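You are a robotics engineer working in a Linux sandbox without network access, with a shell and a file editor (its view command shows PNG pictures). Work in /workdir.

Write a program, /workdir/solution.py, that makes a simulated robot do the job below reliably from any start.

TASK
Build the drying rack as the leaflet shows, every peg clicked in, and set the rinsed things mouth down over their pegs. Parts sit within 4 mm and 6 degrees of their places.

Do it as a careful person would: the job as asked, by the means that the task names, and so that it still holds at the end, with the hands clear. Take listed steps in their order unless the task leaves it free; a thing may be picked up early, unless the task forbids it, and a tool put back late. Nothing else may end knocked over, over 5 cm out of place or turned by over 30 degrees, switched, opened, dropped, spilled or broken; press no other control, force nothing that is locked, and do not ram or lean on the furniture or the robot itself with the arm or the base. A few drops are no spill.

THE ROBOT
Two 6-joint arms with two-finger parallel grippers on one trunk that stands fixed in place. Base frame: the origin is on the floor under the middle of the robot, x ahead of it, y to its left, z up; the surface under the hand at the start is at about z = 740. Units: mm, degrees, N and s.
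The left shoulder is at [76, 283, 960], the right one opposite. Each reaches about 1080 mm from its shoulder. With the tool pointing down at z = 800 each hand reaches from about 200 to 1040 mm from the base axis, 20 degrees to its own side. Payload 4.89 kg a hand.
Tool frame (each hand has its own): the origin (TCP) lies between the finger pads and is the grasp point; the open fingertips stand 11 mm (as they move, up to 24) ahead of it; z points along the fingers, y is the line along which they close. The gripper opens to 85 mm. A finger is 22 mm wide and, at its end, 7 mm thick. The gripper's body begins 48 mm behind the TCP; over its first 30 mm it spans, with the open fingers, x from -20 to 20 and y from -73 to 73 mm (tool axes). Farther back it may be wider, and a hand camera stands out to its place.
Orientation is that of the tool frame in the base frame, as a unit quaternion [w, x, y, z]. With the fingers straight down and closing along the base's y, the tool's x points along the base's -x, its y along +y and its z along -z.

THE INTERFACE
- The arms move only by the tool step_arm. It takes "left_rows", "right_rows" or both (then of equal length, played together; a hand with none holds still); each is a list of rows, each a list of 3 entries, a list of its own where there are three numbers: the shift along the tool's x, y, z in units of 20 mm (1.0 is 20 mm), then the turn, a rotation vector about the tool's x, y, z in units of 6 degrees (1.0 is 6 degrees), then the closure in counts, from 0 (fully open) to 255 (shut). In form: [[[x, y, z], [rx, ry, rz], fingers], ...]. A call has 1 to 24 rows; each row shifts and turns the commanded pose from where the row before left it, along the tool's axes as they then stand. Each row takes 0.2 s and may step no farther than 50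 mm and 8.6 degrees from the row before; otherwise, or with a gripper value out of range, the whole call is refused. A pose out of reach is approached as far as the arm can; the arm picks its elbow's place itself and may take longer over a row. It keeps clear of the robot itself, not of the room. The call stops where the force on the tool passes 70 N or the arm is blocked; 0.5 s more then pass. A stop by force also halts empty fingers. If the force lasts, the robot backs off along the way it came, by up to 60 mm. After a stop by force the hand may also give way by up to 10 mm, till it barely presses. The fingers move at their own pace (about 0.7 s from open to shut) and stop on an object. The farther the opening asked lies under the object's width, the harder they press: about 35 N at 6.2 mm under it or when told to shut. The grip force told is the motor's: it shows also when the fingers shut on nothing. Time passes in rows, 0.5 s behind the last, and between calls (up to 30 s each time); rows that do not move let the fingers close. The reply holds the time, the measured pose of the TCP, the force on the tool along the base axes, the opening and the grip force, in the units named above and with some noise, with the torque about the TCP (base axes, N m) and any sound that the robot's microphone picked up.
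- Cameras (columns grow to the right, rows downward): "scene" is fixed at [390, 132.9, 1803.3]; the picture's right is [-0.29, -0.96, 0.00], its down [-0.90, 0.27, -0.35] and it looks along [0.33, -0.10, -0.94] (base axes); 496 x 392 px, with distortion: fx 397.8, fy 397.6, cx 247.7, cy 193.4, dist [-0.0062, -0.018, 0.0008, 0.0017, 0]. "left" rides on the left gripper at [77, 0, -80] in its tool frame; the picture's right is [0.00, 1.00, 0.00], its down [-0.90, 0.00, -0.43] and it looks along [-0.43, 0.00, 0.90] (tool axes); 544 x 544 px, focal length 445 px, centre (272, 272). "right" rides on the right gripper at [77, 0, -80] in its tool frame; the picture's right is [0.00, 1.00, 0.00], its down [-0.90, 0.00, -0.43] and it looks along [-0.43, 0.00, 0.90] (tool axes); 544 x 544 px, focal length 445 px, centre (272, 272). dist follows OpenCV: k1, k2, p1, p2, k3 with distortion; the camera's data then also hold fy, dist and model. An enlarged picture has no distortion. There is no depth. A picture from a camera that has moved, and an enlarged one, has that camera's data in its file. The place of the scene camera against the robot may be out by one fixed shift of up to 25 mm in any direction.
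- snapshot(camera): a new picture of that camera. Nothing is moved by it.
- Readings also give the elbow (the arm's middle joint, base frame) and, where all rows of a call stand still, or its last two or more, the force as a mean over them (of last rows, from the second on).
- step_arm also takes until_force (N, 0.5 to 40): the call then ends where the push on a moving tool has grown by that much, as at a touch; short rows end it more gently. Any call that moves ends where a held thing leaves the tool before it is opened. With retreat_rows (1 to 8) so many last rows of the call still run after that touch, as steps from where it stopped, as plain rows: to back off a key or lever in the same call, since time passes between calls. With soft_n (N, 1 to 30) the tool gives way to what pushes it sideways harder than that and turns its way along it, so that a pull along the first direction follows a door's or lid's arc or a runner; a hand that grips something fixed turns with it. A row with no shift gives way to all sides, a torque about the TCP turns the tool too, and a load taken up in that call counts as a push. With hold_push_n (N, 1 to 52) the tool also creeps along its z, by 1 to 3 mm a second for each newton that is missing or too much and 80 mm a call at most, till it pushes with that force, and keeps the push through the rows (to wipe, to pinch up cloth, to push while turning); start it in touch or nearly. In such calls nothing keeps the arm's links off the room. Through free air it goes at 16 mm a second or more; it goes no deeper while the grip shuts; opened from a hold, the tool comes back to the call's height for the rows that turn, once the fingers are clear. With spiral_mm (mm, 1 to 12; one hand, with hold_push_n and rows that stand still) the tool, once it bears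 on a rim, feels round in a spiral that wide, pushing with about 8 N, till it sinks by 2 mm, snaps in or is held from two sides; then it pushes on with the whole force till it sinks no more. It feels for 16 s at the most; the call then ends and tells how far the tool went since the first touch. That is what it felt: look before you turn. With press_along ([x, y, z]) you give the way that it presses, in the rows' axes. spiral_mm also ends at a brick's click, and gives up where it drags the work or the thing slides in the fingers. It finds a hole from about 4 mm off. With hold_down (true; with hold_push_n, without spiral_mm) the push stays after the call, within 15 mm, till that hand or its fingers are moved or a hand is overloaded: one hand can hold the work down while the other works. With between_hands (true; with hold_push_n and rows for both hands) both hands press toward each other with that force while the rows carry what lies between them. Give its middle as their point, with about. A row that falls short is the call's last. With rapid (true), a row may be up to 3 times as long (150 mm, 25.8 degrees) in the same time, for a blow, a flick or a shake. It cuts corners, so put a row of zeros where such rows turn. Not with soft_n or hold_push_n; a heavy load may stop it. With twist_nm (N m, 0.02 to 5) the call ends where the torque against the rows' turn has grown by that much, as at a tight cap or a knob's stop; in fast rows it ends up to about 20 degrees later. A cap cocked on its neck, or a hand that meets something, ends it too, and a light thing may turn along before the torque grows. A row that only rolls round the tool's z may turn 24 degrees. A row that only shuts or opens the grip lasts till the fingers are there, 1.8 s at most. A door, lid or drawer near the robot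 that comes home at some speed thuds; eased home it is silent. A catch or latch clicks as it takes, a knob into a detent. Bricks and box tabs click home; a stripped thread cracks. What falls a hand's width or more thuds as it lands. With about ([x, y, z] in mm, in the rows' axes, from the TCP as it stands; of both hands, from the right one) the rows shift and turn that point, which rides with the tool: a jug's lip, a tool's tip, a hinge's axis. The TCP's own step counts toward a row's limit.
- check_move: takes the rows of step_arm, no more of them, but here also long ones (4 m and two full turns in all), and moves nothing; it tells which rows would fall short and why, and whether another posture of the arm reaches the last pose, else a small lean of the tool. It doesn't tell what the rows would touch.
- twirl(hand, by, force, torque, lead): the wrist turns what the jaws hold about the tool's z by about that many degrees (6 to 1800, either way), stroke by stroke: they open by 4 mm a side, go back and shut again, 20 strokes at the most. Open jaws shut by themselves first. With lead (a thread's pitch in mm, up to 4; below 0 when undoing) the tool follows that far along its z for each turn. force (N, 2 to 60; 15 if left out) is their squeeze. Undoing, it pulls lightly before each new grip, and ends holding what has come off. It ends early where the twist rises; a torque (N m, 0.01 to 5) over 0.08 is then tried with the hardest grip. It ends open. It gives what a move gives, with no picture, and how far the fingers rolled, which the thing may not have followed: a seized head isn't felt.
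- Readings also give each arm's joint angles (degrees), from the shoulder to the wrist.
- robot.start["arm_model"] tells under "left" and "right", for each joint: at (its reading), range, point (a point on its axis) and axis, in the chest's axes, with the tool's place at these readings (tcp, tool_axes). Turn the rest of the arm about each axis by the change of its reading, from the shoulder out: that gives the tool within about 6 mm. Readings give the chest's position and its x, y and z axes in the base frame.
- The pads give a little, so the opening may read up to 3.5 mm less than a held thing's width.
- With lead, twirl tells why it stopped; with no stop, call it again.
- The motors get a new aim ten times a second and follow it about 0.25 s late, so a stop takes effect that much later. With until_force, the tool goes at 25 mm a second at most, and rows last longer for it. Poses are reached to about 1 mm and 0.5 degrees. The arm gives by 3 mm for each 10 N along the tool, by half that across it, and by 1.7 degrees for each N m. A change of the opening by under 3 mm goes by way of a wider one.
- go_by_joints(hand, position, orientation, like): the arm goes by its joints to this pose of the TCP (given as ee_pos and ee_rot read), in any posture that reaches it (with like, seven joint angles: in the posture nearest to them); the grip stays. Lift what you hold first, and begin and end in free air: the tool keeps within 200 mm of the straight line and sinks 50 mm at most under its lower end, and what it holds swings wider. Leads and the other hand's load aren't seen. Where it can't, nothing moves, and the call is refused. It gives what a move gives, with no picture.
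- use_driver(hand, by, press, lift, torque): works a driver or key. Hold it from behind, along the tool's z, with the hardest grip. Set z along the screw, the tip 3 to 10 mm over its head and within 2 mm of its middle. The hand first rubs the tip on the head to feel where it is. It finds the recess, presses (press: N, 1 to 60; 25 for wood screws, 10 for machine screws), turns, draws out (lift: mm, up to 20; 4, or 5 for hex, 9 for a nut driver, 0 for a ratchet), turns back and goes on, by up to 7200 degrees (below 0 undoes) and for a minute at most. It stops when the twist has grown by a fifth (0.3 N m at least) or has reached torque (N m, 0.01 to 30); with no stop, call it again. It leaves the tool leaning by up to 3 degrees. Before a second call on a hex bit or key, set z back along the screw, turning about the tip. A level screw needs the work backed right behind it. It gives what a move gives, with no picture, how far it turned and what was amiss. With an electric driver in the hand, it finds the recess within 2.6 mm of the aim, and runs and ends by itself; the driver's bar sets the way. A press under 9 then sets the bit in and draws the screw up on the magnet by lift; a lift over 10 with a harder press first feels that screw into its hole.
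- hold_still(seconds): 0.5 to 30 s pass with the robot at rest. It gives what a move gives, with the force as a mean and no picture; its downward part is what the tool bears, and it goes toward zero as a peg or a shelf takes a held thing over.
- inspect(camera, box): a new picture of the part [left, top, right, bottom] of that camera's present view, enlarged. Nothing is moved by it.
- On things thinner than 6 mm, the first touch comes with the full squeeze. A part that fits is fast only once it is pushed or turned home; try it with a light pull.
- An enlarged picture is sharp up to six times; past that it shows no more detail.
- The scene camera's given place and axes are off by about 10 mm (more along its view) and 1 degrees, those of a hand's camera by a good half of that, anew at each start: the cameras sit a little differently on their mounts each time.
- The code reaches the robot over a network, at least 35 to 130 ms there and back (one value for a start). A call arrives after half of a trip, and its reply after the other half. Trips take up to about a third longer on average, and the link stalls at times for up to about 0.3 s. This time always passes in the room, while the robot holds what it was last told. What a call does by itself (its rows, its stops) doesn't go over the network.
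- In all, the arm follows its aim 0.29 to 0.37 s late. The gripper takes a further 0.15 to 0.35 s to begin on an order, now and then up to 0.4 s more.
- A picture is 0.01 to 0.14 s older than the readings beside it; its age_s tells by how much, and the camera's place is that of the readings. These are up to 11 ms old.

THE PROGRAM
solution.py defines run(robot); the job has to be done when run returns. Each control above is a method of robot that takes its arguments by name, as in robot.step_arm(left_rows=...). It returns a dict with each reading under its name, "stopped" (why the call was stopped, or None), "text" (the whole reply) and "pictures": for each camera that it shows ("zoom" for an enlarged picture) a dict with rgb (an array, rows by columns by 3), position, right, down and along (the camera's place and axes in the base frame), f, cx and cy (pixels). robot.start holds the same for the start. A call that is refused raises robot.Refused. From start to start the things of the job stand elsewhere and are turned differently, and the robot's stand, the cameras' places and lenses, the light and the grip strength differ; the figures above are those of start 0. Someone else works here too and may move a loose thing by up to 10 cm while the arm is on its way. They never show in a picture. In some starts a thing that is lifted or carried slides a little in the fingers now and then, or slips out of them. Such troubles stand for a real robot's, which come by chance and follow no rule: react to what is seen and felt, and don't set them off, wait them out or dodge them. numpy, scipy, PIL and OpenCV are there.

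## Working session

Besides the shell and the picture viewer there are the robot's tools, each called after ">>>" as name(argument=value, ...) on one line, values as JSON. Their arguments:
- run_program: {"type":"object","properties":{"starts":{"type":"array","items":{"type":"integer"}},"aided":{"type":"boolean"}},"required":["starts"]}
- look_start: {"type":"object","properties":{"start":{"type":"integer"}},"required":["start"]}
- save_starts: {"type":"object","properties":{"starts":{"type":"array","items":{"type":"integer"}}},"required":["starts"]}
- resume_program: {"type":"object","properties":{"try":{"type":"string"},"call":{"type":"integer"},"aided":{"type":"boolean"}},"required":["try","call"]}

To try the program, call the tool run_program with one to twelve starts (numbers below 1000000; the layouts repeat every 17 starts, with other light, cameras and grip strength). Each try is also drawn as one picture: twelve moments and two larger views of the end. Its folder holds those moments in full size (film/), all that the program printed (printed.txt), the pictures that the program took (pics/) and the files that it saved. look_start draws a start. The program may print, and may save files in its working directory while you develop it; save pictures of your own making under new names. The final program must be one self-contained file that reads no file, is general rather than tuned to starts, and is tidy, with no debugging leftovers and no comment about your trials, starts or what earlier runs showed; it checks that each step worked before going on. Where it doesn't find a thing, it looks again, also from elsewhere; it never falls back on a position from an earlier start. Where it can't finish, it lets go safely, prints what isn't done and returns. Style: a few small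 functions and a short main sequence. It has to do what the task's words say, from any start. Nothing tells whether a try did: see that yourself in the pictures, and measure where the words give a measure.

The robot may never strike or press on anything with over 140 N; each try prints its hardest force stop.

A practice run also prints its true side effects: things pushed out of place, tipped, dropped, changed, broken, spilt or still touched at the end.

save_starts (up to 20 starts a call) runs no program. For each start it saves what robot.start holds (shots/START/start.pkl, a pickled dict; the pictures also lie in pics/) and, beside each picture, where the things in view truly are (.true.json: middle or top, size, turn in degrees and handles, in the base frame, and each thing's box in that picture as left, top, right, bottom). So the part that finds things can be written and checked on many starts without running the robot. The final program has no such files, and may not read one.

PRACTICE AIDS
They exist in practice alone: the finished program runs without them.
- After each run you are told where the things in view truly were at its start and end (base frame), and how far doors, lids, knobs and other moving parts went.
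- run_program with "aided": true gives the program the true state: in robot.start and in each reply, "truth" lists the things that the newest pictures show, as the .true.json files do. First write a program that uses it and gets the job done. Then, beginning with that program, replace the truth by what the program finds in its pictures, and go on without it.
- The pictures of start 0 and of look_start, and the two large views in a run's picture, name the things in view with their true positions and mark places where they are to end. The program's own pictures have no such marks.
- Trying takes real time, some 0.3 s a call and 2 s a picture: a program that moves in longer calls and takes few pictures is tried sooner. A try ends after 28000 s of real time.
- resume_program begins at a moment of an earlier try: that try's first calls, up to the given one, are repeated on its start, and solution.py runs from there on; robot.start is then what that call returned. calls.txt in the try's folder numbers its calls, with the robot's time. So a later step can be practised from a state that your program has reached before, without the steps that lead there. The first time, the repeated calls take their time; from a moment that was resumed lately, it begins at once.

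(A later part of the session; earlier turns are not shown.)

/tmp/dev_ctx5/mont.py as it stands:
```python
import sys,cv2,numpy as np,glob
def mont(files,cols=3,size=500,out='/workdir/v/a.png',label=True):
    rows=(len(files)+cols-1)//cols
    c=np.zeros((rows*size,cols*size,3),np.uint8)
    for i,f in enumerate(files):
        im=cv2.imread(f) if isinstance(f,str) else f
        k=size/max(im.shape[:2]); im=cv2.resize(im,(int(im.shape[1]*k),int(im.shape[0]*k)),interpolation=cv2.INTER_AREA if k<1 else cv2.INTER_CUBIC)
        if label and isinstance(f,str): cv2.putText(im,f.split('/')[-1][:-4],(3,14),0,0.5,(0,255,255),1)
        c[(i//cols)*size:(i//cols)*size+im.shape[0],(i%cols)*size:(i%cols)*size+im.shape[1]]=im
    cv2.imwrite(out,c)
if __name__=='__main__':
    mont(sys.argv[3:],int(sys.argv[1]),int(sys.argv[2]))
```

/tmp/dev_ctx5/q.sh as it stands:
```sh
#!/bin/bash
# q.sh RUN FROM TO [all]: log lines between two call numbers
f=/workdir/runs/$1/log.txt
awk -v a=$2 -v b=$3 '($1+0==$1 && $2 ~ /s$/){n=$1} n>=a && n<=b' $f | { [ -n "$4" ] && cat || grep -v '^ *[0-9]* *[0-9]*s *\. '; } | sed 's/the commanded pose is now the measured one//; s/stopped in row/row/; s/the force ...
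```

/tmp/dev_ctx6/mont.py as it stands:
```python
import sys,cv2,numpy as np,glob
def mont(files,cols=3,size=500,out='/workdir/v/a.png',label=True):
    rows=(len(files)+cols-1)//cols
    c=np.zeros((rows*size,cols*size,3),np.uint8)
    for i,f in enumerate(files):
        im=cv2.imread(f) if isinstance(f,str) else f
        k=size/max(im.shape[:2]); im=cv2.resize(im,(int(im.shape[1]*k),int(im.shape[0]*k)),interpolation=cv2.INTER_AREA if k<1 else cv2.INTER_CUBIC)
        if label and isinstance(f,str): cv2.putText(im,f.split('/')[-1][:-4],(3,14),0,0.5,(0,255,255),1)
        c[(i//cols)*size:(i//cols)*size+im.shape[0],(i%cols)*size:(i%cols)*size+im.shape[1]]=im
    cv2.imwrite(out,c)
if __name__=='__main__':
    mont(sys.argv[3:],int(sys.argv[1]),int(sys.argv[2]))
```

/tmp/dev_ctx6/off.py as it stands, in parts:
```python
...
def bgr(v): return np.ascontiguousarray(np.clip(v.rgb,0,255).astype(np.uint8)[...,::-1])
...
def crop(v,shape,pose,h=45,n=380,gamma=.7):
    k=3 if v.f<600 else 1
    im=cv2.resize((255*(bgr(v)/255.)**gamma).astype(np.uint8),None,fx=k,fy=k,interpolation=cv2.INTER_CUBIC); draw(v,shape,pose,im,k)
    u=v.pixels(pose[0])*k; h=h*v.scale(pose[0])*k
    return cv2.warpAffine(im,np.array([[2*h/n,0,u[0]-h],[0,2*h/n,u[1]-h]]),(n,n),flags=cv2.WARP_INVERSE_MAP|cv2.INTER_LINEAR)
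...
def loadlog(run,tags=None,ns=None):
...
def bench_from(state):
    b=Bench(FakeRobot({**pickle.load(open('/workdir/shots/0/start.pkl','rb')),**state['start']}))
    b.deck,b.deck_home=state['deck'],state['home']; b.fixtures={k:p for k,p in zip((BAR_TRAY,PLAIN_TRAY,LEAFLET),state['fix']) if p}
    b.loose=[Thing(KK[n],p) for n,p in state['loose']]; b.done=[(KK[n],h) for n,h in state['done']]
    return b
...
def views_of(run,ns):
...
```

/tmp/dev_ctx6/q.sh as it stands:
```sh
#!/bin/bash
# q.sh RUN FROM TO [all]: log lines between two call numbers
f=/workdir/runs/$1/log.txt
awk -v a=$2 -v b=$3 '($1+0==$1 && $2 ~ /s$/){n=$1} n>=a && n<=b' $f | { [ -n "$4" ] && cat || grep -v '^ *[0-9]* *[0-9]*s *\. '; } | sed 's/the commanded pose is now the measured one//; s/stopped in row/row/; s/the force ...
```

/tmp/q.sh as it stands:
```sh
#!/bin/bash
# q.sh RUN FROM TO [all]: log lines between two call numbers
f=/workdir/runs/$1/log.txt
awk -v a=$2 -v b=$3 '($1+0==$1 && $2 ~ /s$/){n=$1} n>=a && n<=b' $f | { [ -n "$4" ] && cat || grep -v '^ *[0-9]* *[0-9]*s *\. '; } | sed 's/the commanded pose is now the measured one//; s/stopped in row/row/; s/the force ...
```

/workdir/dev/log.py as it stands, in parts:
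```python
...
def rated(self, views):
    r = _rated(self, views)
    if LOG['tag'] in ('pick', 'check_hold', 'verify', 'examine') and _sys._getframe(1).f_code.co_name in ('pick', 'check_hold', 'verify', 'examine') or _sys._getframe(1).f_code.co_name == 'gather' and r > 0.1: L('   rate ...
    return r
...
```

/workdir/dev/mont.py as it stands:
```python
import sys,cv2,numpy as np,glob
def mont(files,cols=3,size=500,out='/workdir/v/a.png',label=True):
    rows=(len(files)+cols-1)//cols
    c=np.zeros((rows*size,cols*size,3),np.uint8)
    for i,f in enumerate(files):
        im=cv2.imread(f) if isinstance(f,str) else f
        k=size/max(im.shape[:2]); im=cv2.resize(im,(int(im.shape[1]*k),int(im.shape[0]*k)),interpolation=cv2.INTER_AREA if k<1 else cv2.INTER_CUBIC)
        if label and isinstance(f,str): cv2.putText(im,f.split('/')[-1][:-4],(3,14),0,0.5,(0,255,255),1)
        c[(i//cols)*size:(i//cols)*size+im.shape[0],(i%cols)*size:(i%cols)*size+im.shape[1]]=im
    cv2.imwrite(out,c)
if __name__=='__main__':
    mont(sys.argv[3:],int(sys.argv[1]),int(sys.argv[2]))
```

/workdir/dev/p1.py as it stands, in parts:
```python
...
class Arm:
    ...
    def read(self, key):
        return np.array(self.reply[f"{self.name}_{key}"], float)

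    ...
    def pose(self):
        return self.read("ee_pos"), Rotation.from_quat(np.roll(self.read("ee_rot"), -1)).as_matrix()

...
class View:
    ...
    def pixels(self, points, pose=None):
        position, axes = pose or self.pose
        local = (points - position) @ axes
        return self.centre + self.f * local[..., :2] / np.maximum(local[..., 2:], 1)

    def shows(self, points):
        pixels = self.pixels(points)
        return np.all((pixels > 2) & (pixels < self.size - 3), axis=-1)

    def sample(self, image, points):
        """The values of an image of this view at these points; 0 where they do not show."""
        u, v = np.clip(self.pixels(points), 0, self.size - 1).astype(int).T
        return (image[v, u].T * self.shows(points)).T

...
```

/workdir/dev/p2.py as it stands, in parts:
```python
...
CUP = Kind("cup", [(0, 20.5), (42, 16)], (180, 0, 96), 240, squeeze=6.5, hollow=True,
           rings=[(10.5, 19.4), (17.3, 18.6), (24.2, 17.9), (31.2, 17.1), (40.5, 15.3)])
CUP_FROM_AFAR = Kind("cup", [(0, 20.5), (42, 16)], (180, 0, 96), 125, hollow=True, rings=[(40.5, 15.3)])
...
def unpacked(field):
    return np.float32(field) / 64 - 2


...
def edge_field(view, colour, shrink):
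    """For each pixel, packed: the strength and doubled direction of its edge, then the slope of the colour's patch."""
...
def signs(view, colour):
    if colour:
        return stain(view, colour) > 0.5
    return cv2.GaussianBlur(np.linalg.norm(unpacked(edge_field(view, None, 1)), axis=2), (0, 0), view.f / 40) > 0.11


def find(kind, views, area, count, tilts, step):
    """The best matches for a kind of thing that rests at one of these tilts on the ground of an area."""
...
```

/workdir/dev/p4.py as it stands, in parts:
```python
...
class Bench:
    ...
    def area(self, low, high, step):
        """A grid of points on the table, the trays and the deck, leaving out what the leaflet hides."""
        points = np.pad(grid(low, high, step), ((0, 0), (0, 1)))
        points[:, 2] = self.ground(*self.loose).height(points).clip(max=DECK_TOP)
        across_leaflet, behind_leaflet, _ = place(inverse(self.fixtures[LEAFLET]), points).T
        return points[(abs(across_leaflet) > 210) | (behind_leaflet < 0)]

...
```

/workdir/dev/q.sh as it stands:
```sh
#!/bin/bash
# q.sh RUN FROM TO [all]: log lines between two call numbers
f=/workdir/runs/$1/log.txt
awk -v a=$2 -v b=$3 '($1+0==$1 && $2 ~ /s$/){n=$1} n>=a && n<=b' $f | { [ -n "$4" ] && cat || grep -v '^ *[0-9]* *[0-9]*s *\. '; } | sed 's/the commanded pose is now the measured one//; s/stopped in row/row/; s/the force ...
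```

```bash
cd /workdir; grep -H "INJECTED" runs/029_*/log.txt | sed 's/runs.029_//; s/log.txt://' | cut -c1-120; python3 dev/score.py 029
```

```text
start66/ 218   384s   INJECTED DROP tall peg [733.6 -45.5 939.2] grips False
start66/ 335   599s   INJECTED DROP short peg [624.2  39.4 831.3] grips False
start66/ 582  1064s   INJECTED DROP bottle [ 502.8  -75.8 1004.8] grips False
start66/ 851  1567s   INJECTED DROP cup [448.6 -39.1 925. ] grips False
start66/ 998  1845s   INJECTED DROP pot [561.6  87.2 967.8] grips False
start67/ 185   315s  INJECTED DROP tall peg [745.9 390.3 833.2] grips False
start67/ 287   483s   INJECTED DROP tall peg [ 657.5 -174.8  834.2] grips False
start67/ 486   826s   INJECTED DROP short peg [722.4 236.2 896.7] grips False
start67/ 604  1044s   INJECTED DROP bottle [508.4 -47.9 978.5] grips False
start67/ 862  1522s   INJECTED DROP bottle [473.7 206.9 894.6] grips False
start67/1007  1770s   INJECTED DROP cup [461.5 -46.3 913.7] grips False
start67/1193  2089s   INJECTED DROP funnel [570.6 -84.2 943.5] grips False
start67/1302  2274s   INJECTED DROP pot [ 570.3 -108.9  942.1] grips False
start68/ 119   209s   INJECTED DROP tall peg [710.   50.6 939.1] grips False
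start68/ 564  1004s  INJECTED DROP short peg [889.4 357.  801.9] grips False
start68/ 780  1407s   INJECTED DROP bottle [661.8 -75.6 983.5] grips False
start69/ 146   260s   INJECTED DROP tall peg [655.1 -57.7 940.1] grips False
start69/ 614  1145s   INJECTED DROP bottle [ 646.1 -396.6  949.3] grips False
start69/ 773  1426s   INJECTED DROP cup [ 664.3 -259.1  939.2] grips False
start69/ 877  1605s  INJECTED DROP funnel [ 636.  -406.3  836.4] grips False
start69/1045  1888s   INJECTED DROP pot [ 573.4 -138.3 1023.9] grips False
start70/ 125   206s   INJECTED DROP tall peg [686.2  82.4 926.7] grips False
start70/ 533   909s   INJECTED DROP bottle [ 554.3 -198.1  939. ] grips False
start70/ 673  1177s   INJECTED DROP bottle [ 757.9 -173.2  969.3] grips False
start70/ 853  1518s   INJECTED DROP cup [625.3 -42.8 958. ] grips False
start70/ 984  1781s   INJECTED DROP funnel [ 735.4 -385.7  922.4] grips False
start70/1083  1945s   INJECTED DROP pot [533.   44.1 965.1] grips False
start71/ 425   729s   INJECTED DROP bottle [ 417.1 -166.   951.6] grips False
start71/ 728  1268s   INJECTED DROP cup [ 576.9 -141.5 1017.3] grips False
029_start66 13 t1.0 t1.0 t1.0 t0.1 B1.0 B2.2 B2.0 B1.4 s0.1 s0.0 s0.1 C1.0 F0.0
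029_start67 14 t0.2 t0.1 t0.1 t0.2 B1.1 B2.1 B1.4 B1.1 s0.2 s0.1 s0.2 C1.5 F1.4 P0.2
029_start68 9 t0.0 t0.0 t1.0z1 t0.0 B1.4 B4.1z1/7° s0.0 s0.0 s0.0
029_start69 14 t0.1 t0.0 t0.0 t0.9 B0.9 B0.0 B1.4 B0.1 s0.1 s0.0 s0.9 C1.0 F1.0 P1.1
029_start70 14 t1.0 t1.0 t0.0 t1.0 B2.3 B2.0 B1.0 B1.4 s1.0 s0.0 s0.1 C1.4 F2.0 P0.9
029_start71 11 t0.0 t0.0 t0.0 t0.0 B0.0 B0.0 B1.4 B0.0 s1.0 s0.0 s0.0
```

View /workdir/runs/029_start68/film.png

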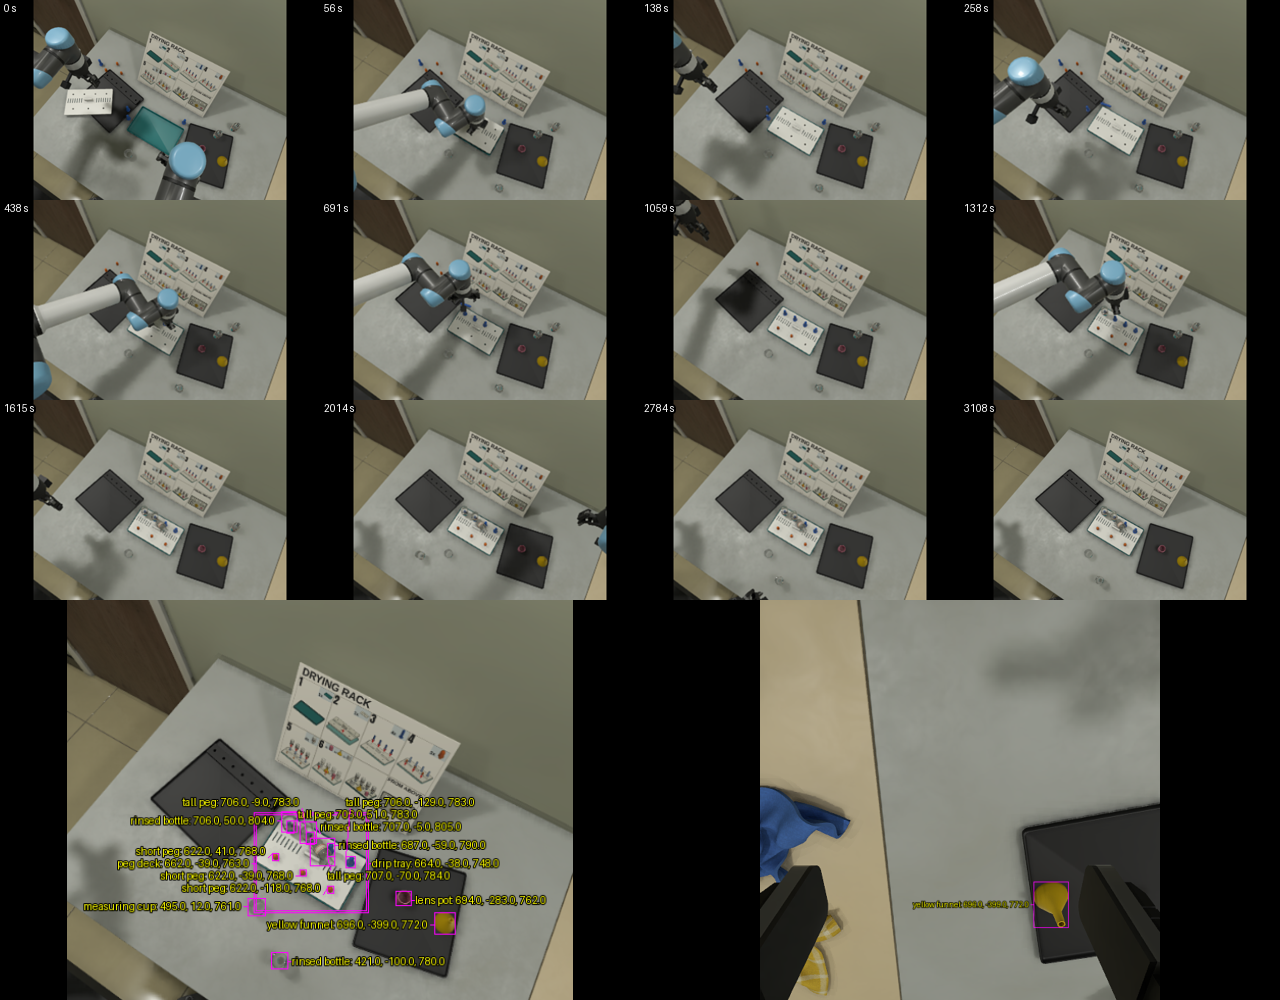

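View /workdir/runs/029_start71/film.png

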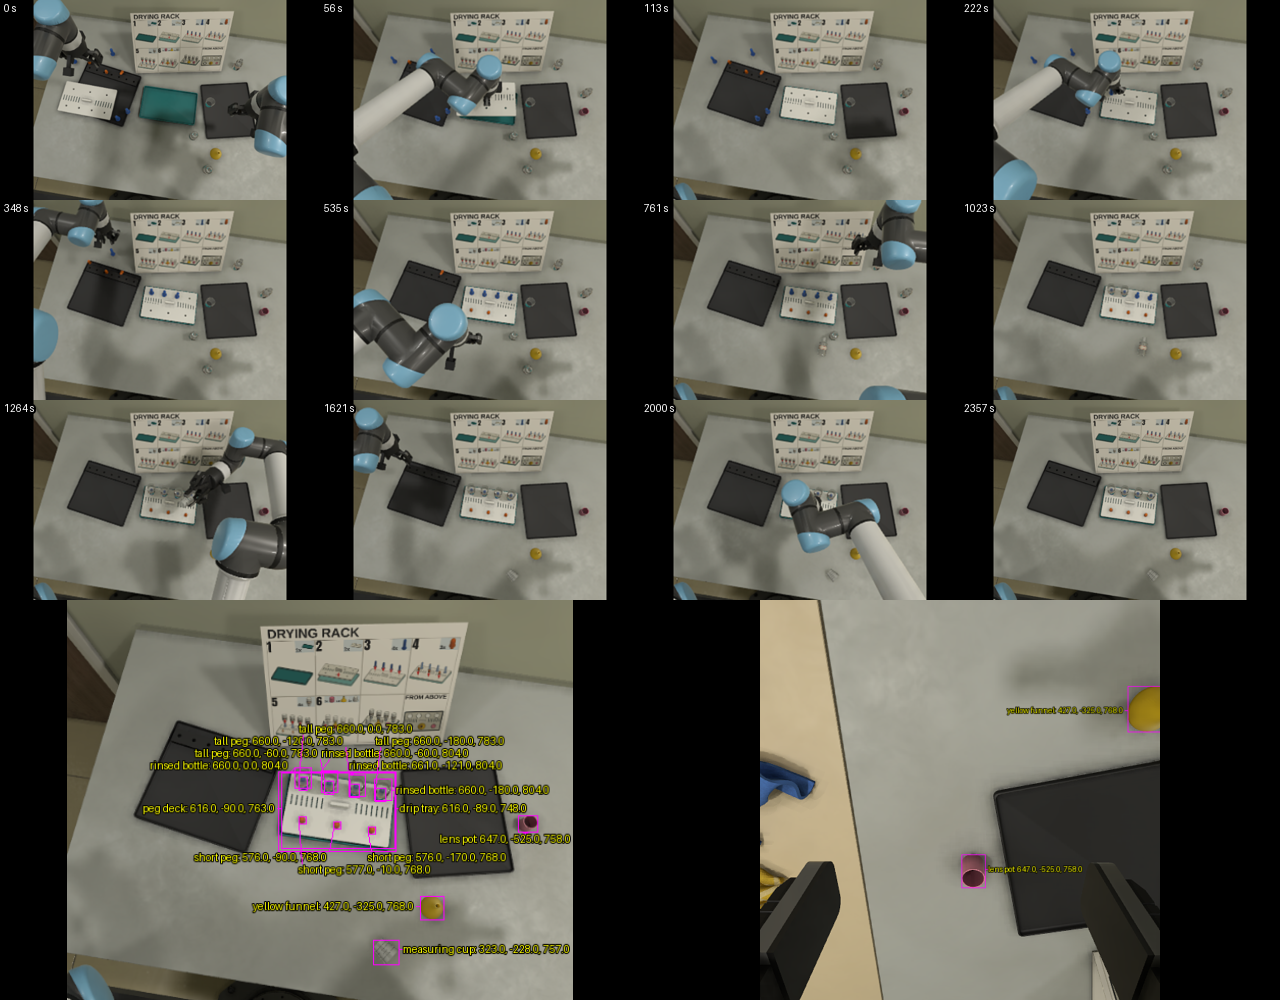

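```bash
cd /workdir; W=170 dev/q.sh 029_start71 728 900 | grep -v "^        " | head -90
```

```text
 728  1268s   INJECTED DROP cup [ 576.9 -141.5 1017.3] grips False
 728  1268s   !! hand_over injected drop
 728  1268s  free_hands 
 730  1277s  survey 
 779  1327s      rated 0.77 funnel [ 427.  -324.4  766.4] tilt 0 err [-0.   0.6 -1.6] ttilt 0
 779  1327s      rated 0.98 pot [ 646.4 -525.3  758.1] tilt 180 err [-0.6 -0.3  0.1] ttilt 0
 779  1327s      rated 0.11 cup [629.6  62.5 762. ] tilt 177 no truth
 779  1327s      rated 0.36 cup [605.3  61.9 759.3] tilt 88 no truth
 779  1327s   examine cup [605.3  61.9 759.3]
 783  1364s       rated 0.19 cup [619.5  66.3 757.3] tilt 93 err [296.5 294.3   0.3] ttilt 83
 783  1364s    !! examine the cup is not where it was seen
 783  1364s      rated 0.35 cup [605.6  60.7 760.3] tilt 85 no truth
 783  1364s   examine cup [605.6  60.7 760.3]
 787  1372s       rated 0.27 cup [615.1  55.8 755.8] tilt 93 err [292.1 283.8  -1.2] ttilt 83
 787  1372s       rated 0.22 cup [614.5  44.7 758.8] tilt 89 err [291.5 272.7   1.8] ttilt 83
 787  1372s       rated 0.22 cup [614.6  44.7 758.8] tilt 89 err [291.6 272.7   1.8] ttilt 83
 787  1372s    !! examine the cup is not where it was seen
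 846  1443s     > left {} [ 789.1  -22.5 1059.4] F [-0.3  0.6 -0.1] gap 84.7 | left hand out of reach, approached as far as the arm can: row 4 (row 4: joint 3 at its end 
 853  1448s      rated 0.17 cup [580.5  -6.5 785.1] tilt 180 no truth
 853  1448s   examine cup [580.5  -6.5 785.1]
 857  1464s       rated 0.12 cup [560.5  -2.9 769.2] tilt 88 err [237.5 225.1  12.2] ttilt 83
 857  1464s       rated 0.00 cup [584.   -9.7 764.2] tilt 177 err [261.  218.3   7.2] ttilt 83
 857  1464s       rated 0.00 cup [567.9  -4.3 778.4] tilt 148 err [244.9 223.7  21.4] ttilt 83
 857  1464s       rated 0.00 cup [568.   -4.5 778.3] tilt 148 err [245.  223.5  21.3] ttilt 83
 857  1464s       rated 0.00 cup [583.9  -7.1 757.8] tilt 175 err [260.9 220.9   0.8] ttilt 83
 857  1464s    !! examine the cup is not where it was seen
 857  1464s      rated 0.35 cup [ 551.7 -241.2  766.6] tilt 80 no truth
 857  1464s   examine cup [ 551.7 -241.2  766.6]
 862  1506s       rated 0.27 cup [ 558.2 -234.6  759.8] tilt 89 err [235.2  -6.6   2.8] ttilt 83
 862  1506s       rated 0.27 cup [ 558.2 -234.6  759.8] tilt 89 err [235.2  -6.6   2.8] ttilt 83
 862  1506s       rated 0.21 cup [ 560.1 -235.6  755.4] tilt 92 err [237.1  -7.6  -1.6] ttilt 83
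 862  1506s       rated 0.21 cup [ 567.6 -253.8  761.9] tilt 116 err [244.6 -25.8   4.9] ttilt 83
 862  1506s       rated 0.18 cup [ 563.  -249.4  755.2] tilt 102 err [240.  -21.4  -1.8] ttilt 83
 862  1506s    !! examine the cup is not where it was seen
 862  1506s      rated 0.35 cup [700.6  90.  776.2] tilt 102 no truth
 862  1506s   examine cup [700.6  90.  776.2]
 867  1520s       rated 0.23 cup [723.3  98.9 775.2] tilt 121 err [400.3 326.9  18.2] ttilt 83
 867  1520s       rated 0.20 cup [663.8  63.3 765.1] tilt 111 err [340.8 291.3   8.1] ttilt 83
 867  1520s       rated 0.12 cup [710.2  89.4 760.7] tilt 7 err [387.2 317.4   3.7] ttilt 83
 867  1520s       rated 0.00 cup [699.4  78.8 766. ] tilt 98 err [376.4 306.8   9. ] ttilt 83
 867  1520s    !! examine the cup is not where it was seen
 867  1520s      rated 0.32 cup [ 558.3 -242.3  755.5] tilt 97 no truth
 867  1520s   examine cup [ 558.3 -242.3  755.5]
 872  1531s    !! examine the cup is not where it was seen
 872  1531s   = deck [615.8 -90.4 760. ] yaw -90.1 tilt 0.0 | true [616.0, -90.0, 763.0] -90.0 0
 872  1531s  free_hands 
 873  1537s  survey 
```

```bash
cd /workdir; W=170 dev/q.sh 029_start68 780 985 | grep -v "^        fix" | head -120; cat dev/off.py
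```

```text
 780  1407s   INJECTED DROP bottle [661.8 -75.6 983.5] grips False
 780  1407s   !! set_on_rack injected drop
 780  1407s  free_hands 
 780  1407s   let_go 
 784  1416s  survey 
 833  1468s      rated 0.69 funnel [ 695.1 -398.5  773.5] tilt 0 err [-0.9  0.5  1.5] ttilt 0
 833  1468s      rated 0.69 pot [ 693.2 -283.4  762.8] tilt 0 err [-0.8 -0.4  0.8] ttilt 0
 833  1468s      rated 0.66 bottle [ 877.6 -381.9  780.2] tilt 180 err [-0.4  0.1  0.2] ttilt 0
 833  1468s      rated 0.14 bottle [587.4  89.4 797. ] tilt 163 err [-120.6   39.4   -7. ] ttilt 180
 833  1468s      rated 0.43 bottle [660.4  87.4 769.4] tilt 98 err [-47.6  37.4 -34.6] ttilt 180
 833  1468s   examine bottle [660.4  87.4 769.4]
 837  1505s       rated 0.14 bottle [669.5  68.5 774.6] tilt 105 err [-38.5  18.5 -29.4] ttilt 180
 837  1505s       rated 0.10 bottle [673.3  98.2 759. ] tilt 95 err [-34.7  48.2 -45. ] ttilt 180
 837  1505s       rated 0.00 bottle [649.4 110.8 764.2] tilt 81 err [-58.6  60.8 -39.8] ttilt 180
 837  1505s       rated 0.00 bottle [674.8  68.9 770.1] tilt 113 err [-33.2  18.9 -33.9] ttilt 180
 837  1505s    !! examine the bottle is not where it was seen
 837  1505s      rated 0.39 bottle [708.6  97.6 759. ] tilt 81 err [  0.6  47.6 -45. ] ttilt 180
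 837  1505s   examine bottle [708.6  97.6 759. ]
 841  1514s       rated 0.25 bottle [703.4  76.7 778.6] tilt 92 err [ -4.6  26.7 -25.4] ttilt 180
 841  1514s       rated 0.09 bottle [720.3  72.2 767.2] tilt 81 err [ 12.3  22.2 -36.8] ttilt 180
 841  1514s    !! examine the bottle is not where it was seen
 841  1514s      rated 0.27 bottle [606.9 101.4 767.7] tilt 90 err [-101.1   51.4  -36.3] ttilt 180
 841  1514s   examine bottle [606.9 101.4 767.7]
 845  1523s       rated 0.19 bottle [631.  107.4 773.5] tilt 100 err [-77.   57.4 -30.5] ttilt 180
 845  1523s       rated 0.12 bottle [614.5 129.  769.2] tilt 73 err [-93.5  79.  -34.8] ttilt 180
 845  1523s       rated 0.10 bottle [606.3 110.8 784.3] tilt 171 err [-101.7   60.8  -19.7] ttilt 180
 845  1523s       rated 0.00 bottle [581.   74.4 790.3] tilt 152 err [-127.    24.4  -13.7] ttilt 180
 845  1523s    !! examine the bottle is not where it was seen
 845  1523s      rated 0.26 bottle [625.4  87.5 769.3] tilt 96 err [-82.6  37.5 -34.7] ttilt 180
 845  1523s   examine bottle [625.4  87.5 769.3]
 849  1530s       rated 0.08 bottle [612.1 107.6 784.7] tilt 168 err [-95.9  57.6 -19.3] ttilt 180
 849  1530s       rated 0.03 bottle [613.8  68.2 796.2] tilt 178 err [-94.2  18.2  -7.8] ttilt 180
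 849  1530s       rated 0.00 bottle [607.   83.2 769.7] tilt 88 err [-101.    33.2  -34.3] ttilt 180
 849  1530s       rated 0.00 bottle [647.7 111.5 767.5] tilt 82 err [-60.3  61.5 -36.5] ttilt 180
 849  1530s    !! examine the bottle is not where it was seen
 849  1530s      rated 0.23 bottle [665.2  54.7 764.3] tilt 89 err [-42.8   4.7 -39.7] ttilt 180
 849  1530s   examine bottle [665.2  54.7 764.3]
 853  1538s       rated 0.27 bottle [674.7  48.1 758.2] tilt 76 err [-33.3  -1.9 -45.8] ttilt 180
 853  1538s       rated 0.11 bottle [671.6  66.8 762.1] tilt 80 err [-36.4  16.8 -41.9] ttilt 180
 853  1538s       rated 0.09 bottle [684.8  70.6 764. ] tilt 101 err [-23.2  20.6 -40. ] ttilt 180
 853  1538s       rated 0.03 bottle [648.1  67.  784.7] tilt 177 err [-59.9  17.  -19.3] ttilt 180
 853  1538s       rated 0.00 bottle [668.   32.  770.7] tilt 75 err [-40.  -18.  -33.3] ttilt 180
 853  1538s       rated 0.00 bottle [682.8  38.8 806.1] tilt 16 err [-25.2 -11.2   2.1] ttilt 180
 853  1538s    !! examine the bottle is not where it was seen
 853  1538s      rated 0.17 bottle [ 610.4 -169.4  754. ] tilt 88 err [ -77.6 -107.4  -38. ] ttilt 62
 853  1538s   examine bottle [ 610.4 -169.4  754. ]
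 858  1552s       rated 0.17 bottle [ 610.1 -175.   762. ] tilt 88 err [ -77.9 -113.   -30. ] ttilt 62
 858  1552s       rated 0.06 bottle [ 613.8 -182.3  778.1] tilt 169 err [ -74.2 -120.3  -13.9] ttilt 62
 858  1552s       rated 0.00 bottle [ 607.2 -188.8  755.6] tilt 78 err [ -80.8 -126.8  -36.4] ttilt 62
 858  1552s       rated 0.00 bottle [ 590.4 -153.2  795. ] tilt 168 err [-97.6 -91.2   3. ] ttilt 62
 858  1552s       rated 0.00 bottle [ 581.8 -152.8  805.5] tilt 18 err [-106.2  -90.8   13.5] ttilt 62
 858  1552s    !! examine the bottle is not where it was seen
 858  1552s      rated 0.14 bottle [ 653.7 -165.9  785.5] tilt 83 err [ -34.3 -103.9   -6.5] ttilt 62
 858  1552s      rated 0.61 cup [494.6  11.2 761. ] tilt 180 no truth
 917  1626s     > left {} [ 802.3   -1.9 1057.9] F [-0.1 -0.2  0.5] gap 85.1 | left hand out of reach, approached as far as the arm can: row 4 (row 4: joint 3 at its end 
 924  1632s      rated 0.17 bottle [590.6  78.3 780.1] tilt 158 err [-117.4   28.3  -23.9] ttilt 180
 924  1632s   examine bottle [590.6  78.3 780.1]
 929  1652s       rated 0.00 bottle [598.2  58.5 767.4] tilt 84 err [-109.8    8.5  -36.6] ttilt 180
 929  1652s       rated 0.00 bottle [617.9  86.8 768. ] tilt 117 err [-90.1  36.8 -36. ] ttilt 180
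 929  1652s       rated 0.00 bottle [572.3  66.5 779.6] tilt 139 err [-135.7   16.5  -24.4] ttilt 180
 929  1652s       rated 0.00 bottle [604.9  53.8 794.3] tilt 169 err [-103.1    3.8   -9.7] ttilt 180
 929  1652s    !! examine the bottle is not where it was seen
 929  1652s      rated 0.14 bottle [ 569.1 -699.1  782.7] tilt 167 err [-308.9 -317.1    2.7] ttilt 0
 929  1652s      rated 0.37 bottle [661.6  87.8 770.4] tilt 98 err [-46.4  37.8 -33.6] ttilt 180
 929  1652s   examine bottle [661.6  87.8 770.4]
 933  1689s       rated 0.15 bottle [669.8  68.3 774.3] tilt 105 err [-38.2  18.3 -29.7] ttilt 180
 933  1689s       rated 0.14 bottle [674.2  97.9 758.2] tilt 95 err [-33.8  47.9 -45.8] ttilt 180
 933  1689s       rated 0.10 bottle [666.6  66.4 765. ] tilt 70 err [-41.4  16.4 -39. ] ttilt 180
 933  1689s       rated 0.05 bottle [674.1  73.4 776. ] tilt 103 err [-33.9  23.4 -28. ] ttilt 180
 933  1689s       rated 0.00 bottle [661.5 111.1 755.8] tilt 83 err [-46.5  61.1 -48.2] ttilt 180
 933  1689s       rated 0.00 bottle [642.9  99.  762.2] tilt 104 err [-65.1  49.  -41.8] ttilt 180
 933  1689s    !! examine the bottle is not where it was seen
 933  1689s      rated 0.33 bottle [605.4 100.2 767.6] tilt 85 err [-102.6   50.2  -36.4] ttilt 180
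 933  1689s   examine bottle [605.4 100.2 767.6]
 937  1696s       rated 0.13 bottle [614.1 128.4 768.5] tilt 74 err [-93.9  78.4 -35.5] ttilt 180
 937  1696s       rated 0.09 bottle [606.1 103.5 785.3] tilt 180 err [-101.9   53.5  -18.7] ttilt 180
 937  1696s       rated 0.08 bottle [605.3  91.2 759.2] tilt 70 err [-102.7   41.2  -44.8] ttilt 180
 937  1696s       rated 0.00 bottle [608.  116.4 761.5] tilt 94 err [-100.    66.4  -42.5] ttilt 180
 937  1696s       rated 0.00 bottle [580.1  73.5 792.2] tilt 151 err [-127.9   23.5  -11.8] ttilt 180
 937  1696s    !! examine the bottle is not where it was seen
 937  1696s      rated 0.27 bottle [668.8 101.  763.7] tilt 89 err [-39.2  51.  -40.3] ttilt 180
 937  1696s   examine bottle [668.8 101.  763.7]
 941  1706s       rated 0.13 bottle [634.2 111.  759.7] tilt 93 err [-73.8  61.  -44.3] ttilt 180
 941  1706s       rated 0.06 bottle [654.7 114.6 755.7] tilt 90 err [-53.3  64.6 -48.3] ttilt 180
 941  1706s       rated 0.00 bottle [669.3  78.9 765.5] tilt 73 err [-38.7  28.9 -38.5] ttilt 180
 941  1706s       rated 0.00 bottle [649.4  74.2 798.6] tilt 170 err [-58.6  24.2  -5.4] ttilt 180
 941  1706s    !! examine the bottle is not where it was seen
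 941  1706s      rated 0.26 bottle [622.   86.9 768.1] tilt 100 err [-86.   36.9 -35.9] ttilt 180
 941  1706s   examine bottle [622.   86.9 768.1]
 945  1715s       rated 0.17 bottle [641.6 106.4 773.1] tilt 94 err [-66.4  56.4 -30.9] ttilt 180
 945  1715s       rated 0.09 bottle [611.8 106.6 783.8] tilt 168 err [-96.2  56.6 -20.2] ttilt 180
 945  1715s       rated 0.07 bottle [614.1  68.1 795.2] tilt 176 err [-93.9  18.1  -8.8] ttilt 180
 945  1715s    !! examine the bottle is not where it was seen
 945  1715s      rated 0.21 bottle [742.5 111.  756.3] tilt 79 err [ 34.5  61.  -47.7] ttilt 180
 945  1715s   examine bottle [742.5 111.  756.3]
 949  1722s       rated 0.27 bottle [724.7 107.1 761.5] tilt 87 err [ 16.7  57.1 -42.5] ttilt 180
 949  1722s       rated 0.12 bottle [718.7 135.  797.2] tilt 143 err [10.7 85.  -6.8] ttilt 180
 949  1722s       rated 0.05 bottle [767.4 128.  784.3] tilt 58 err [ 59.4  78.  -19.7] ttilt 180
 949  1722s       rated 0.00 bottle [751.8 125.9 808.4] tilt 19 err [43.8 75.9  4.4] ttilt 180
 949  1722s    !! examine the bottle is not where it was seen
 949  1722s      rated 0.15 bottle [660.9 -35.2 771.8] tilt 104 err [-27.1  26.8 -20.2] ttilt 62
 949  1722s   examine bottle [660.9 -35.2 771.8]
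 953  1729s       rated 0.22 bottle [653.6 -36.8 783.6] tilt 92 err [-34.4  25.2  -8.4] ttilt 62
 953  1729s       rated 0.19 bottle [654.6 -40.8 781. ] tilt 89 err [-33.4  21.2 -11. ] ttilt 62
 953  1729s       rated 0.03 bottle [676.5 -42.7 773.5] tilt 75 err [-11.5  19.3 -18.5] ttilt 62
 953  1729s       rated 0.00 bottle [682.2 -30.3 776.4] tilt 83 err [ -5.8  31.7 -15.6] ttilt 62
 953  1729s       rated 0.00 bottle [654.4 -51.1 794.2] tilt 6 err [-33.6  10.9   2.2] ttilt 62
 953  1729s       rated 0.00 bottle [644.5 -22.1 796.3] tilt 163 err [-43.5  39.9   4.3] ttilt 62
 953  1729s    !! examine the bottle is not where it was seen
 953  1729s   = deck [664.5 -39.6 760. ] yaw -90.0 tilt 0.0 | true [665.0, -39.0, 763.0] -90.0 0
        funnel [ 695.1 -398.5  773.5] tilt 0
        pot [ 693.2 -283.4  762.8] tilt 0
        bottle [ 877.6 -381.9  780.2] tilt 180
        cup [494.6  11.2 761. ] tilt 180
 953  1729s  examine bottle [ 877.6 -381.9  780.2]
 958  1742s      rated 1.12 bottle [ 877.3 -382.   780.2] tilt 180 err [-0.7 -0.   0.2] ttilt 0
 958  1742s   = bottle [ 877.3 -382.   780.2] tilt 180 err [-0.7 -0.   0.2] ttilt 0 rated 1.12 cpu 1.3
 958  1742s  plan 
 958  1742s   = right w18 at [ 877.3 -382.   802.1] tilt 0 gap 51.5 cost 0 -> left w17 at [708.4 -69.6 845.1] tilt 0 gap 51.5 cost 0 cpu 0.4
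 958  1742s  pick 
"offline helpers"
import sys,json,pickle,glob,os,types,cv2,numpy as np
sys.path.insert(0,'/workdir/dev')
from mont import mont
np.set_printoptions(precision=2,suppress=True,linewidth=170)
def source():
    return ''.join(open(f).read() for f in sorted(glob.glob('/workdir/dev/p[0-9].py')))
exec(compile(source(),'sol','exec'))
class FakeRobot:
    def __init__(s,start): s.start=start
def start_views(s):
    d=pickle.load(open(f'/workdir/shots/{s}/start.pkl','rb')); r=FakeRobot(d)
    arms={h:Arm(r,h) for h in('left','right')}
    return arms,{h:View(d['pictures'][h],arms[h]) for h in arms}
def truth0(s):
    T={}
    for c in ['scene','left','right']:
        for t in json.load(open(f'/workdir/shots/{s}/pics/000_{c}.true.json'))['things']: T[(t['name'],tuple(t['centre']))]=t
    return list(T.values())
def yaw(R): return np.degrees(np.arctan2(R[1,0],R[0,0]))
class FakeArm:
    def __init__(s,v,base):
        s.name=v['hand']; s.lens=v['lens']; s.balance=v['balance']; s.reply=v['reply']
    read=Arm.read; pose=Arm.pose
def load(path,fix=True):
    "views of a collection run; with fix, each with its hand's final lens"
    d=pickle.load(open(path+'/data.pkl','rb')); out=[]
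    last={}
    for v in d['views']: last[v['hand']]=(v['lens'],v['balance'])
    LENS=pickle.load(open('/workdir/dev/lens.pkl','rb')); n=int(path.split('start')[1])
    for h in last:
        if (n,h) in LENS and os.path.basename(path)[:3] in('011','012','013'): last[h]=(LENS[n,h],last[h][1])
    for v in d['views']:
        a=FakeArm(v,None)
        if fix: a.lens,a.balance=last[v['hand']]
        w=View(v['pic'],a); w.tag=v['tag']; w.truth=v['truth']; w.hand=v['hand']; w.raw=v['pic']['rgb']; out.append(w)
    return d['start'],out
def bgr(v): return np.ascontiguousarray(np.clip(v.rgb,0,255).astype(np.uint8)[...,::-1])
RUNS={int(p.split('start')[1]):p for p in sorted(glob.glob('/workdir/runs/01[123]_*'))}
RUNS[24]='/workdir/runs/012_start24'
def all_truth(V,st=None):
    "latest truth of the survey and close views"
    T={}
    for v in V:
        if v.tag in('survey','calR') or isinstance(v.tag,tuple):
            for t in v.truth or []: T[(t['name'],)+tuple(np.round(np.array(t['centre'][:2])/8))]=t
    out=[]
    for t in T.values():
        if not any(o['name']==t['name'] and gap_xy(o['centre'],t['centre'])<6 for o in out): out.append(t)
    return out
KN={'tall peg':TALL_PEG,'short peg':SHORT_PEG,'yellow funnel':FUNNEL,'lens pot':POT,'measuring cup':CUP,'rinsed bottle':BOTTLE}
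def things_truth(s,V):
    T=[]
    for t in all_truth(V)+truth0(s)+truth0(s%17):
        if t['name'] in KN and not any(o['name']==t['name'] and gap_xy(o['centre'],t['centre'])<6 for o in T): T.append(t)
    return T
def draw(v,shape,pose,im=None,k=1,col=(0,0,255)):
    im=bgr(v) if im is None else im
    eye=(v.pose[0]-pose[0])@pose[1]
    o,sp=shape.outline(eye[None]); o=o[0].T; o=o[abs(o[:,3:6]).sum(1)>0]
    for q in v.pixels(place((pose[0],pose[1]@np.reshape(sp,(3,3))),o[:,:3])): cv2.circle(im,tuple(((q+.5)*k*8-4).round().astype(int).clip(-9999,99999).tolist()),10,col,-1,cv2.LINE_AA,3)
    return im
def crop(v,shape,pose,h=45,n=380,gamma=.7):
    k=3 if v.f<600 else 1
    im=cv2.resize((255*(bgr(v)/255.)**gamma).astype(np.uint8),None,fx=k,fy=k,interpolation=cv2.INTER_CUBIC); draw(v,shape,pose,im,k)
    u=v.pixels(pose[0])*k; h=h*v.scale(pose[0])*k
    return cv2.warpAffine(im,np.array([[2*h/n,0,u[0]-h],[0,2*h/n,u[1]-h]]),(n,n),flags=cv2.WARP_INVERSE_MAP|cv2.INTER_LINEAR)
def seeing(views,p): return [v for v in views if np.all(abs(v.pixels(np.array(p))-272)<262)]
def fixtures_truth(s,V):
    T=all_truth(V)+truth0(s)+truth0(s%17)+truth0(s%17+17)
    for v in V: T+=v.truth or []
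    out={}
    for t in T:
        if t['name'] not in KN and 'size' in t: out.setdefault(t['name'],t)
    return out
def rect(v,P,z,hx,hy,r=.4,g=.6):
    u,w=np.meshgrid(np.arange(-hx,hx,r),np.arange(hy,-hy,-r))
    q=v.pixels(place(P,np.dstack([u,w,0*u+z-P[0][2]]))).astype(np.float32)
    im=cv2.remap((255*(bgr(v)/255.)**g).astype(np.uint8),q[...,0],q[...,1],cv2.INTER_CUBIC)
    for a in range(-150,151,10):
        cv2.line(im,(int((a+hx)/r),0),(int((a+hx)/r),20 if a%50==0 else 8),(0,0,255)); cv2.line(im,(0,int((hy-a)/r)),(20 if a%50==0 else 8,int((hy-a)/r)),(0,0,255))
    return im
def bench_of(s):
    b=Bench(FakeRobot(pickle.load(open(f'/workdir/shots/{s}/start.pkl','rb'))))
    b.deck,fx,th=pickle.load(open(f'/tmp/bench{s}.pkl','rb')); b.fixtures=dict(zip((BAR_TRAY,PLAIN_TRAY,LEAFLET),fx)); b.loose=[Thing(KN[n],p) for n,p in th]
    return b
KK={k.name:k for k in KN.values()}
def loadlog(run,tags=None,ns=None):
    "views of a logged run, by call number"
    path=glob.glob(f'/workdir/runs/{run}*')[0] if '_start' not in run else f'/workdir/runs/{run}'
    d=pickle.load(open(path+'/log.pkl','rb')); files=[f for f in sorted(glob.glob(path+'/pics/*.png'),key=lambda f:int(os.path.basename(f).split('_')[0])) if not os.path.basename(f).startswith('000')]
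    files=files[len(files)-len(d['views']):]; out={}
    for v,f in zip(d['views'],files):
        if tags and v['tag'] not in tags or ns and v['n'] not in ns: continue
        a=types.SimpleNamespace(lens=v['lens'],balance=v['balance'])
        w=View({**v['pic'],'rgb':cv2.imread(f)[...,::-1]},a); w.__dict__.update(n=v['n'],tag=v['tag'],truth=v['truth'],hand=v['hand'],tool=v['pose'],held=v['held'],file=f); out[v['n']]=w
    return out,d['states']
def bench_from(state):
    b=Bench(FakeRobot({**pickle.load(open('/workdir/shots/0/start.pkl','rb')),**state['start']}))
    b.deck,b.deck_home=state['deck'],state['home']; b.fixtures={k:p for k,p in zip((BAR_TRAY,PLAIN_TRAY,LEAFLET),state['fix']) if p}
    b.loose=[Thing(KK[n],p) for n,p in state['loose']]; b.done=[(KK[n],h) for n,h in state['done']]
    return b
def dataset(key):
    "key: 17..33 (old collection) or '1','2'.. (run 021). Returns survey views, bench with fixtures, truth"
    if isinstance(key,str):
        V,S=loadlog(f'021_start{key}',tags=('survey',)); V=list(V.values()); b=bench_from(S[max(S)]); s=int(key)
        so=[k for k in RUNS if k%17==s%17][0]; T=pickle.load(open(f'/tmp/truth{so}.pkl','rb'))
    else:
        _,V=load(RUNS[key]); T=things_truth(key,V); pickle.dump(T,open(f'/tmp/truth{key}.pkl','wb')); V=[v for v in V if v.tag=='survey']
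        b=Bench(FakeRobot(pickle.load(open('/workdir/shots/0/start.pkl','rb'))))
        b.deck=pickle.load(open(f'/tmp/bench{key}.pkl','rb'))[0] if os.path.exists(f'/tmp/bench{key}.pkl') else (np.array([600,-80,760.]),turn(Z,-90))
    f=f'/tmp/fix{key!r}.pkl'
    if not os.path.exists(f):
        dark = dark_spots(V, grid((400, -600), (950, 600), 10))
        bar = locate(BAR_TRAY, V, dark, range(0, 360, 5))
        pickle.dump([bar, locate(PLAIN_TRAY, V, dark[np.linalg.norm(dark - bar[0][:2], axis=1) > 230], range(0, 180, 5)), locate(LEAFLET, V, grid((600, -500), (1050, 500), 12), range(-114, -65, 4))],open(f,'wb'))
    b.fixtures=dict(zip((BAR_TRAY,PLAIN_TRAY,LEAFLET),pickle.load(open(f,'rb'))))
    return V,b,T
def close_sets():
    out=[]
    for key,t,ds in pickle.load(open('/tmp/close.pkl','rb')):
        vs=[]
        for d in ds:
            v=View.__new__(View); v.__dict__.update(d); vs.append(v)
        out.append((key,t,vs))
    return out
_LC={}
def views_of(run,ns):
    if run not in _LC:
        d=pickle.load(open(f'/workdir/runs/{run}/log.pkl','rb')); files=[f for f in sorted(glob.glob(f'/workdir/runs/{run}/pics/*.png'),key=lambda f:int(os.path.basename(f).split('_')[0])) if not os.path.basename(f).startswith('000')]
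        _LC.clear(); _LC[run]={v['n']:(v,f) for v,f in zip(d['views'],files[len(files)-len(d['views']):])}
    out=[]
    for n in ns:
        v,f=_LC[run][n]
        w=View({**v['pic'],'rgb':cv2.imread(f)[...,::-1]},types.SimpleNamespace(lens=v['lens'],balance=v['balance'])); w.__dict__.update(n=v['n'],tag=v['tag'],truth=v['truth'],hand=v['hand'],tool=v['pose'],held=v['held'],file=f); out.append(w)
    return out
```

```bash
cd /workdir; cat > /tmp/a.py <<'E'
exec(open('/workdir/dev/off.py').read())
import time
V,S=loadlog('029_start71',tags=('survey',),ns=range(728,860))
V=list(V.values()); print([v.n for v in V], sorted(S))
b=bench_from(S[max(k for k in S if k<728)])
p=np.array([323,-228,758.])
for views in (V[:24],V[24:]):
    sh=[v for v in views if v.shows(p)]
    print(len(views),[(v.n,v.pixels(p).round()) for v in sh])
    for kind in (CUP_FROM_AFAR,CUP):
        r=find(kind,views,b.area(p-20,p+20,4),1,(96,),4)
        print([(t.pose[0].round(),round(t.rated(views),2)) for t in r])
    print('signs',[v.sample(signs(v,None),p[None]) for v in sh])
ims=[crop(v,CUP,r[0].pose if r else (p,np.eye(3)),70) for v in V if v.shows(p)]
cv2.imwrite('v/a.png',np.hstack(ims[:4]))
E
python3 /tmp/a.py
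```

```text
[732, 734, 736, 738, 740, 742, 744, 746, 748, 750, 752, 754, 757, 759, 761, 763, 765, 767, 769, 771, 773, 775, 777, 779, 790, 792, 794, 796, 798, 800, 802, 804, 806, 808, 810, 812, 814, 816, 818, 820, 823, 825, 827, 829, 831, 833, 835, 837, 839, 841, 843, 845, 847, 849, 851, 853] [0, 60, 109, 140, 171, 200, 228, 254, 285, 409, 533, 583, 640, 695, 700, 705, 710]
24 [(732, array([117.,  56.])), (734, array([303.,  28.]))]
[(array([ 333., -211.,  759.]), np.float64(0.14)), (array([ 317., -237.,  758.]), np.float64(0.07)), (array([ 326., -225.,  758.]), np.float64(0.07))]
[(array([ 322., -230.,  755.]), np.float64(0.18)), (array([ 333., -214.,  756.]), np.float64(0.0)), (array([ 303., -209.,  760.]), np.float64(0.0)), (array([ 316., -238.,  759.]), np.float64(0.0))]
signs [array([ True]), array([ True])]
32 [(790, array([148., 132.])), (792, array([332., 166.])), (794, array([511., 151.])), (829, array([ 33., 140.]))]
[(array([ 322., -229.,  758.]), np.float64(0.27)), (array([ 332., -213.,  761.]), np.float64(0.15))]
[(array([ 323., -229.,  757.]), np.float64(0.28)), (array([ 316., -236.,  761.]), np.float64(0.1)), (array([ 320., -232.,  758.]), np.float64(0.06)), (array([ 330., -217.,  759.]), np.float64(0.01))]
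signs [array([ True]), array([ True]), array([ True]), array([ True])]
```

View /workdir/v/a.png

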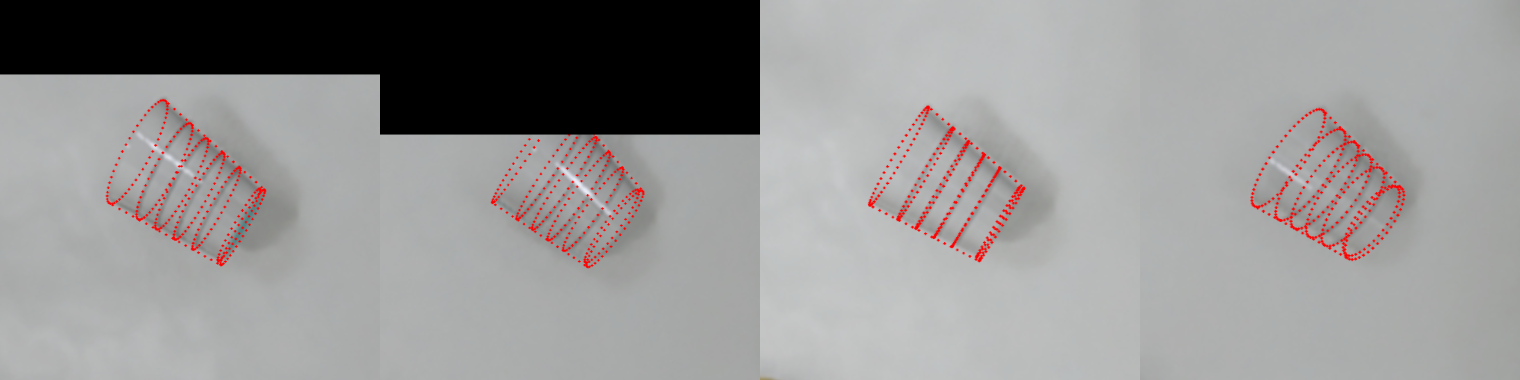

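```bash
cd /workdir; cat > /tmp/a.py <<'E'
exec(open('/workdir/dev/off.py').read())
V=views_of('029_start71',[732,792,740,775])
ims=[]
for v in V:
    ims.append(np.vstack([bgr(v),cv2.cvtColor(np.uint8(np.clip(np.linalg.norm(unpacked(edge_field(v,None,1)),axis=2)*255,0,255)),cv2.COLOR_GRAY2BGR)]))
cv2.imwrite('v/a.png',cv2.resize(np.hstack(ims),None,fx=.8,fy=.8,interpolation=cv2.INTER_AREA))
E
python3 /tmp/a.py
```

```text
(no output)
```

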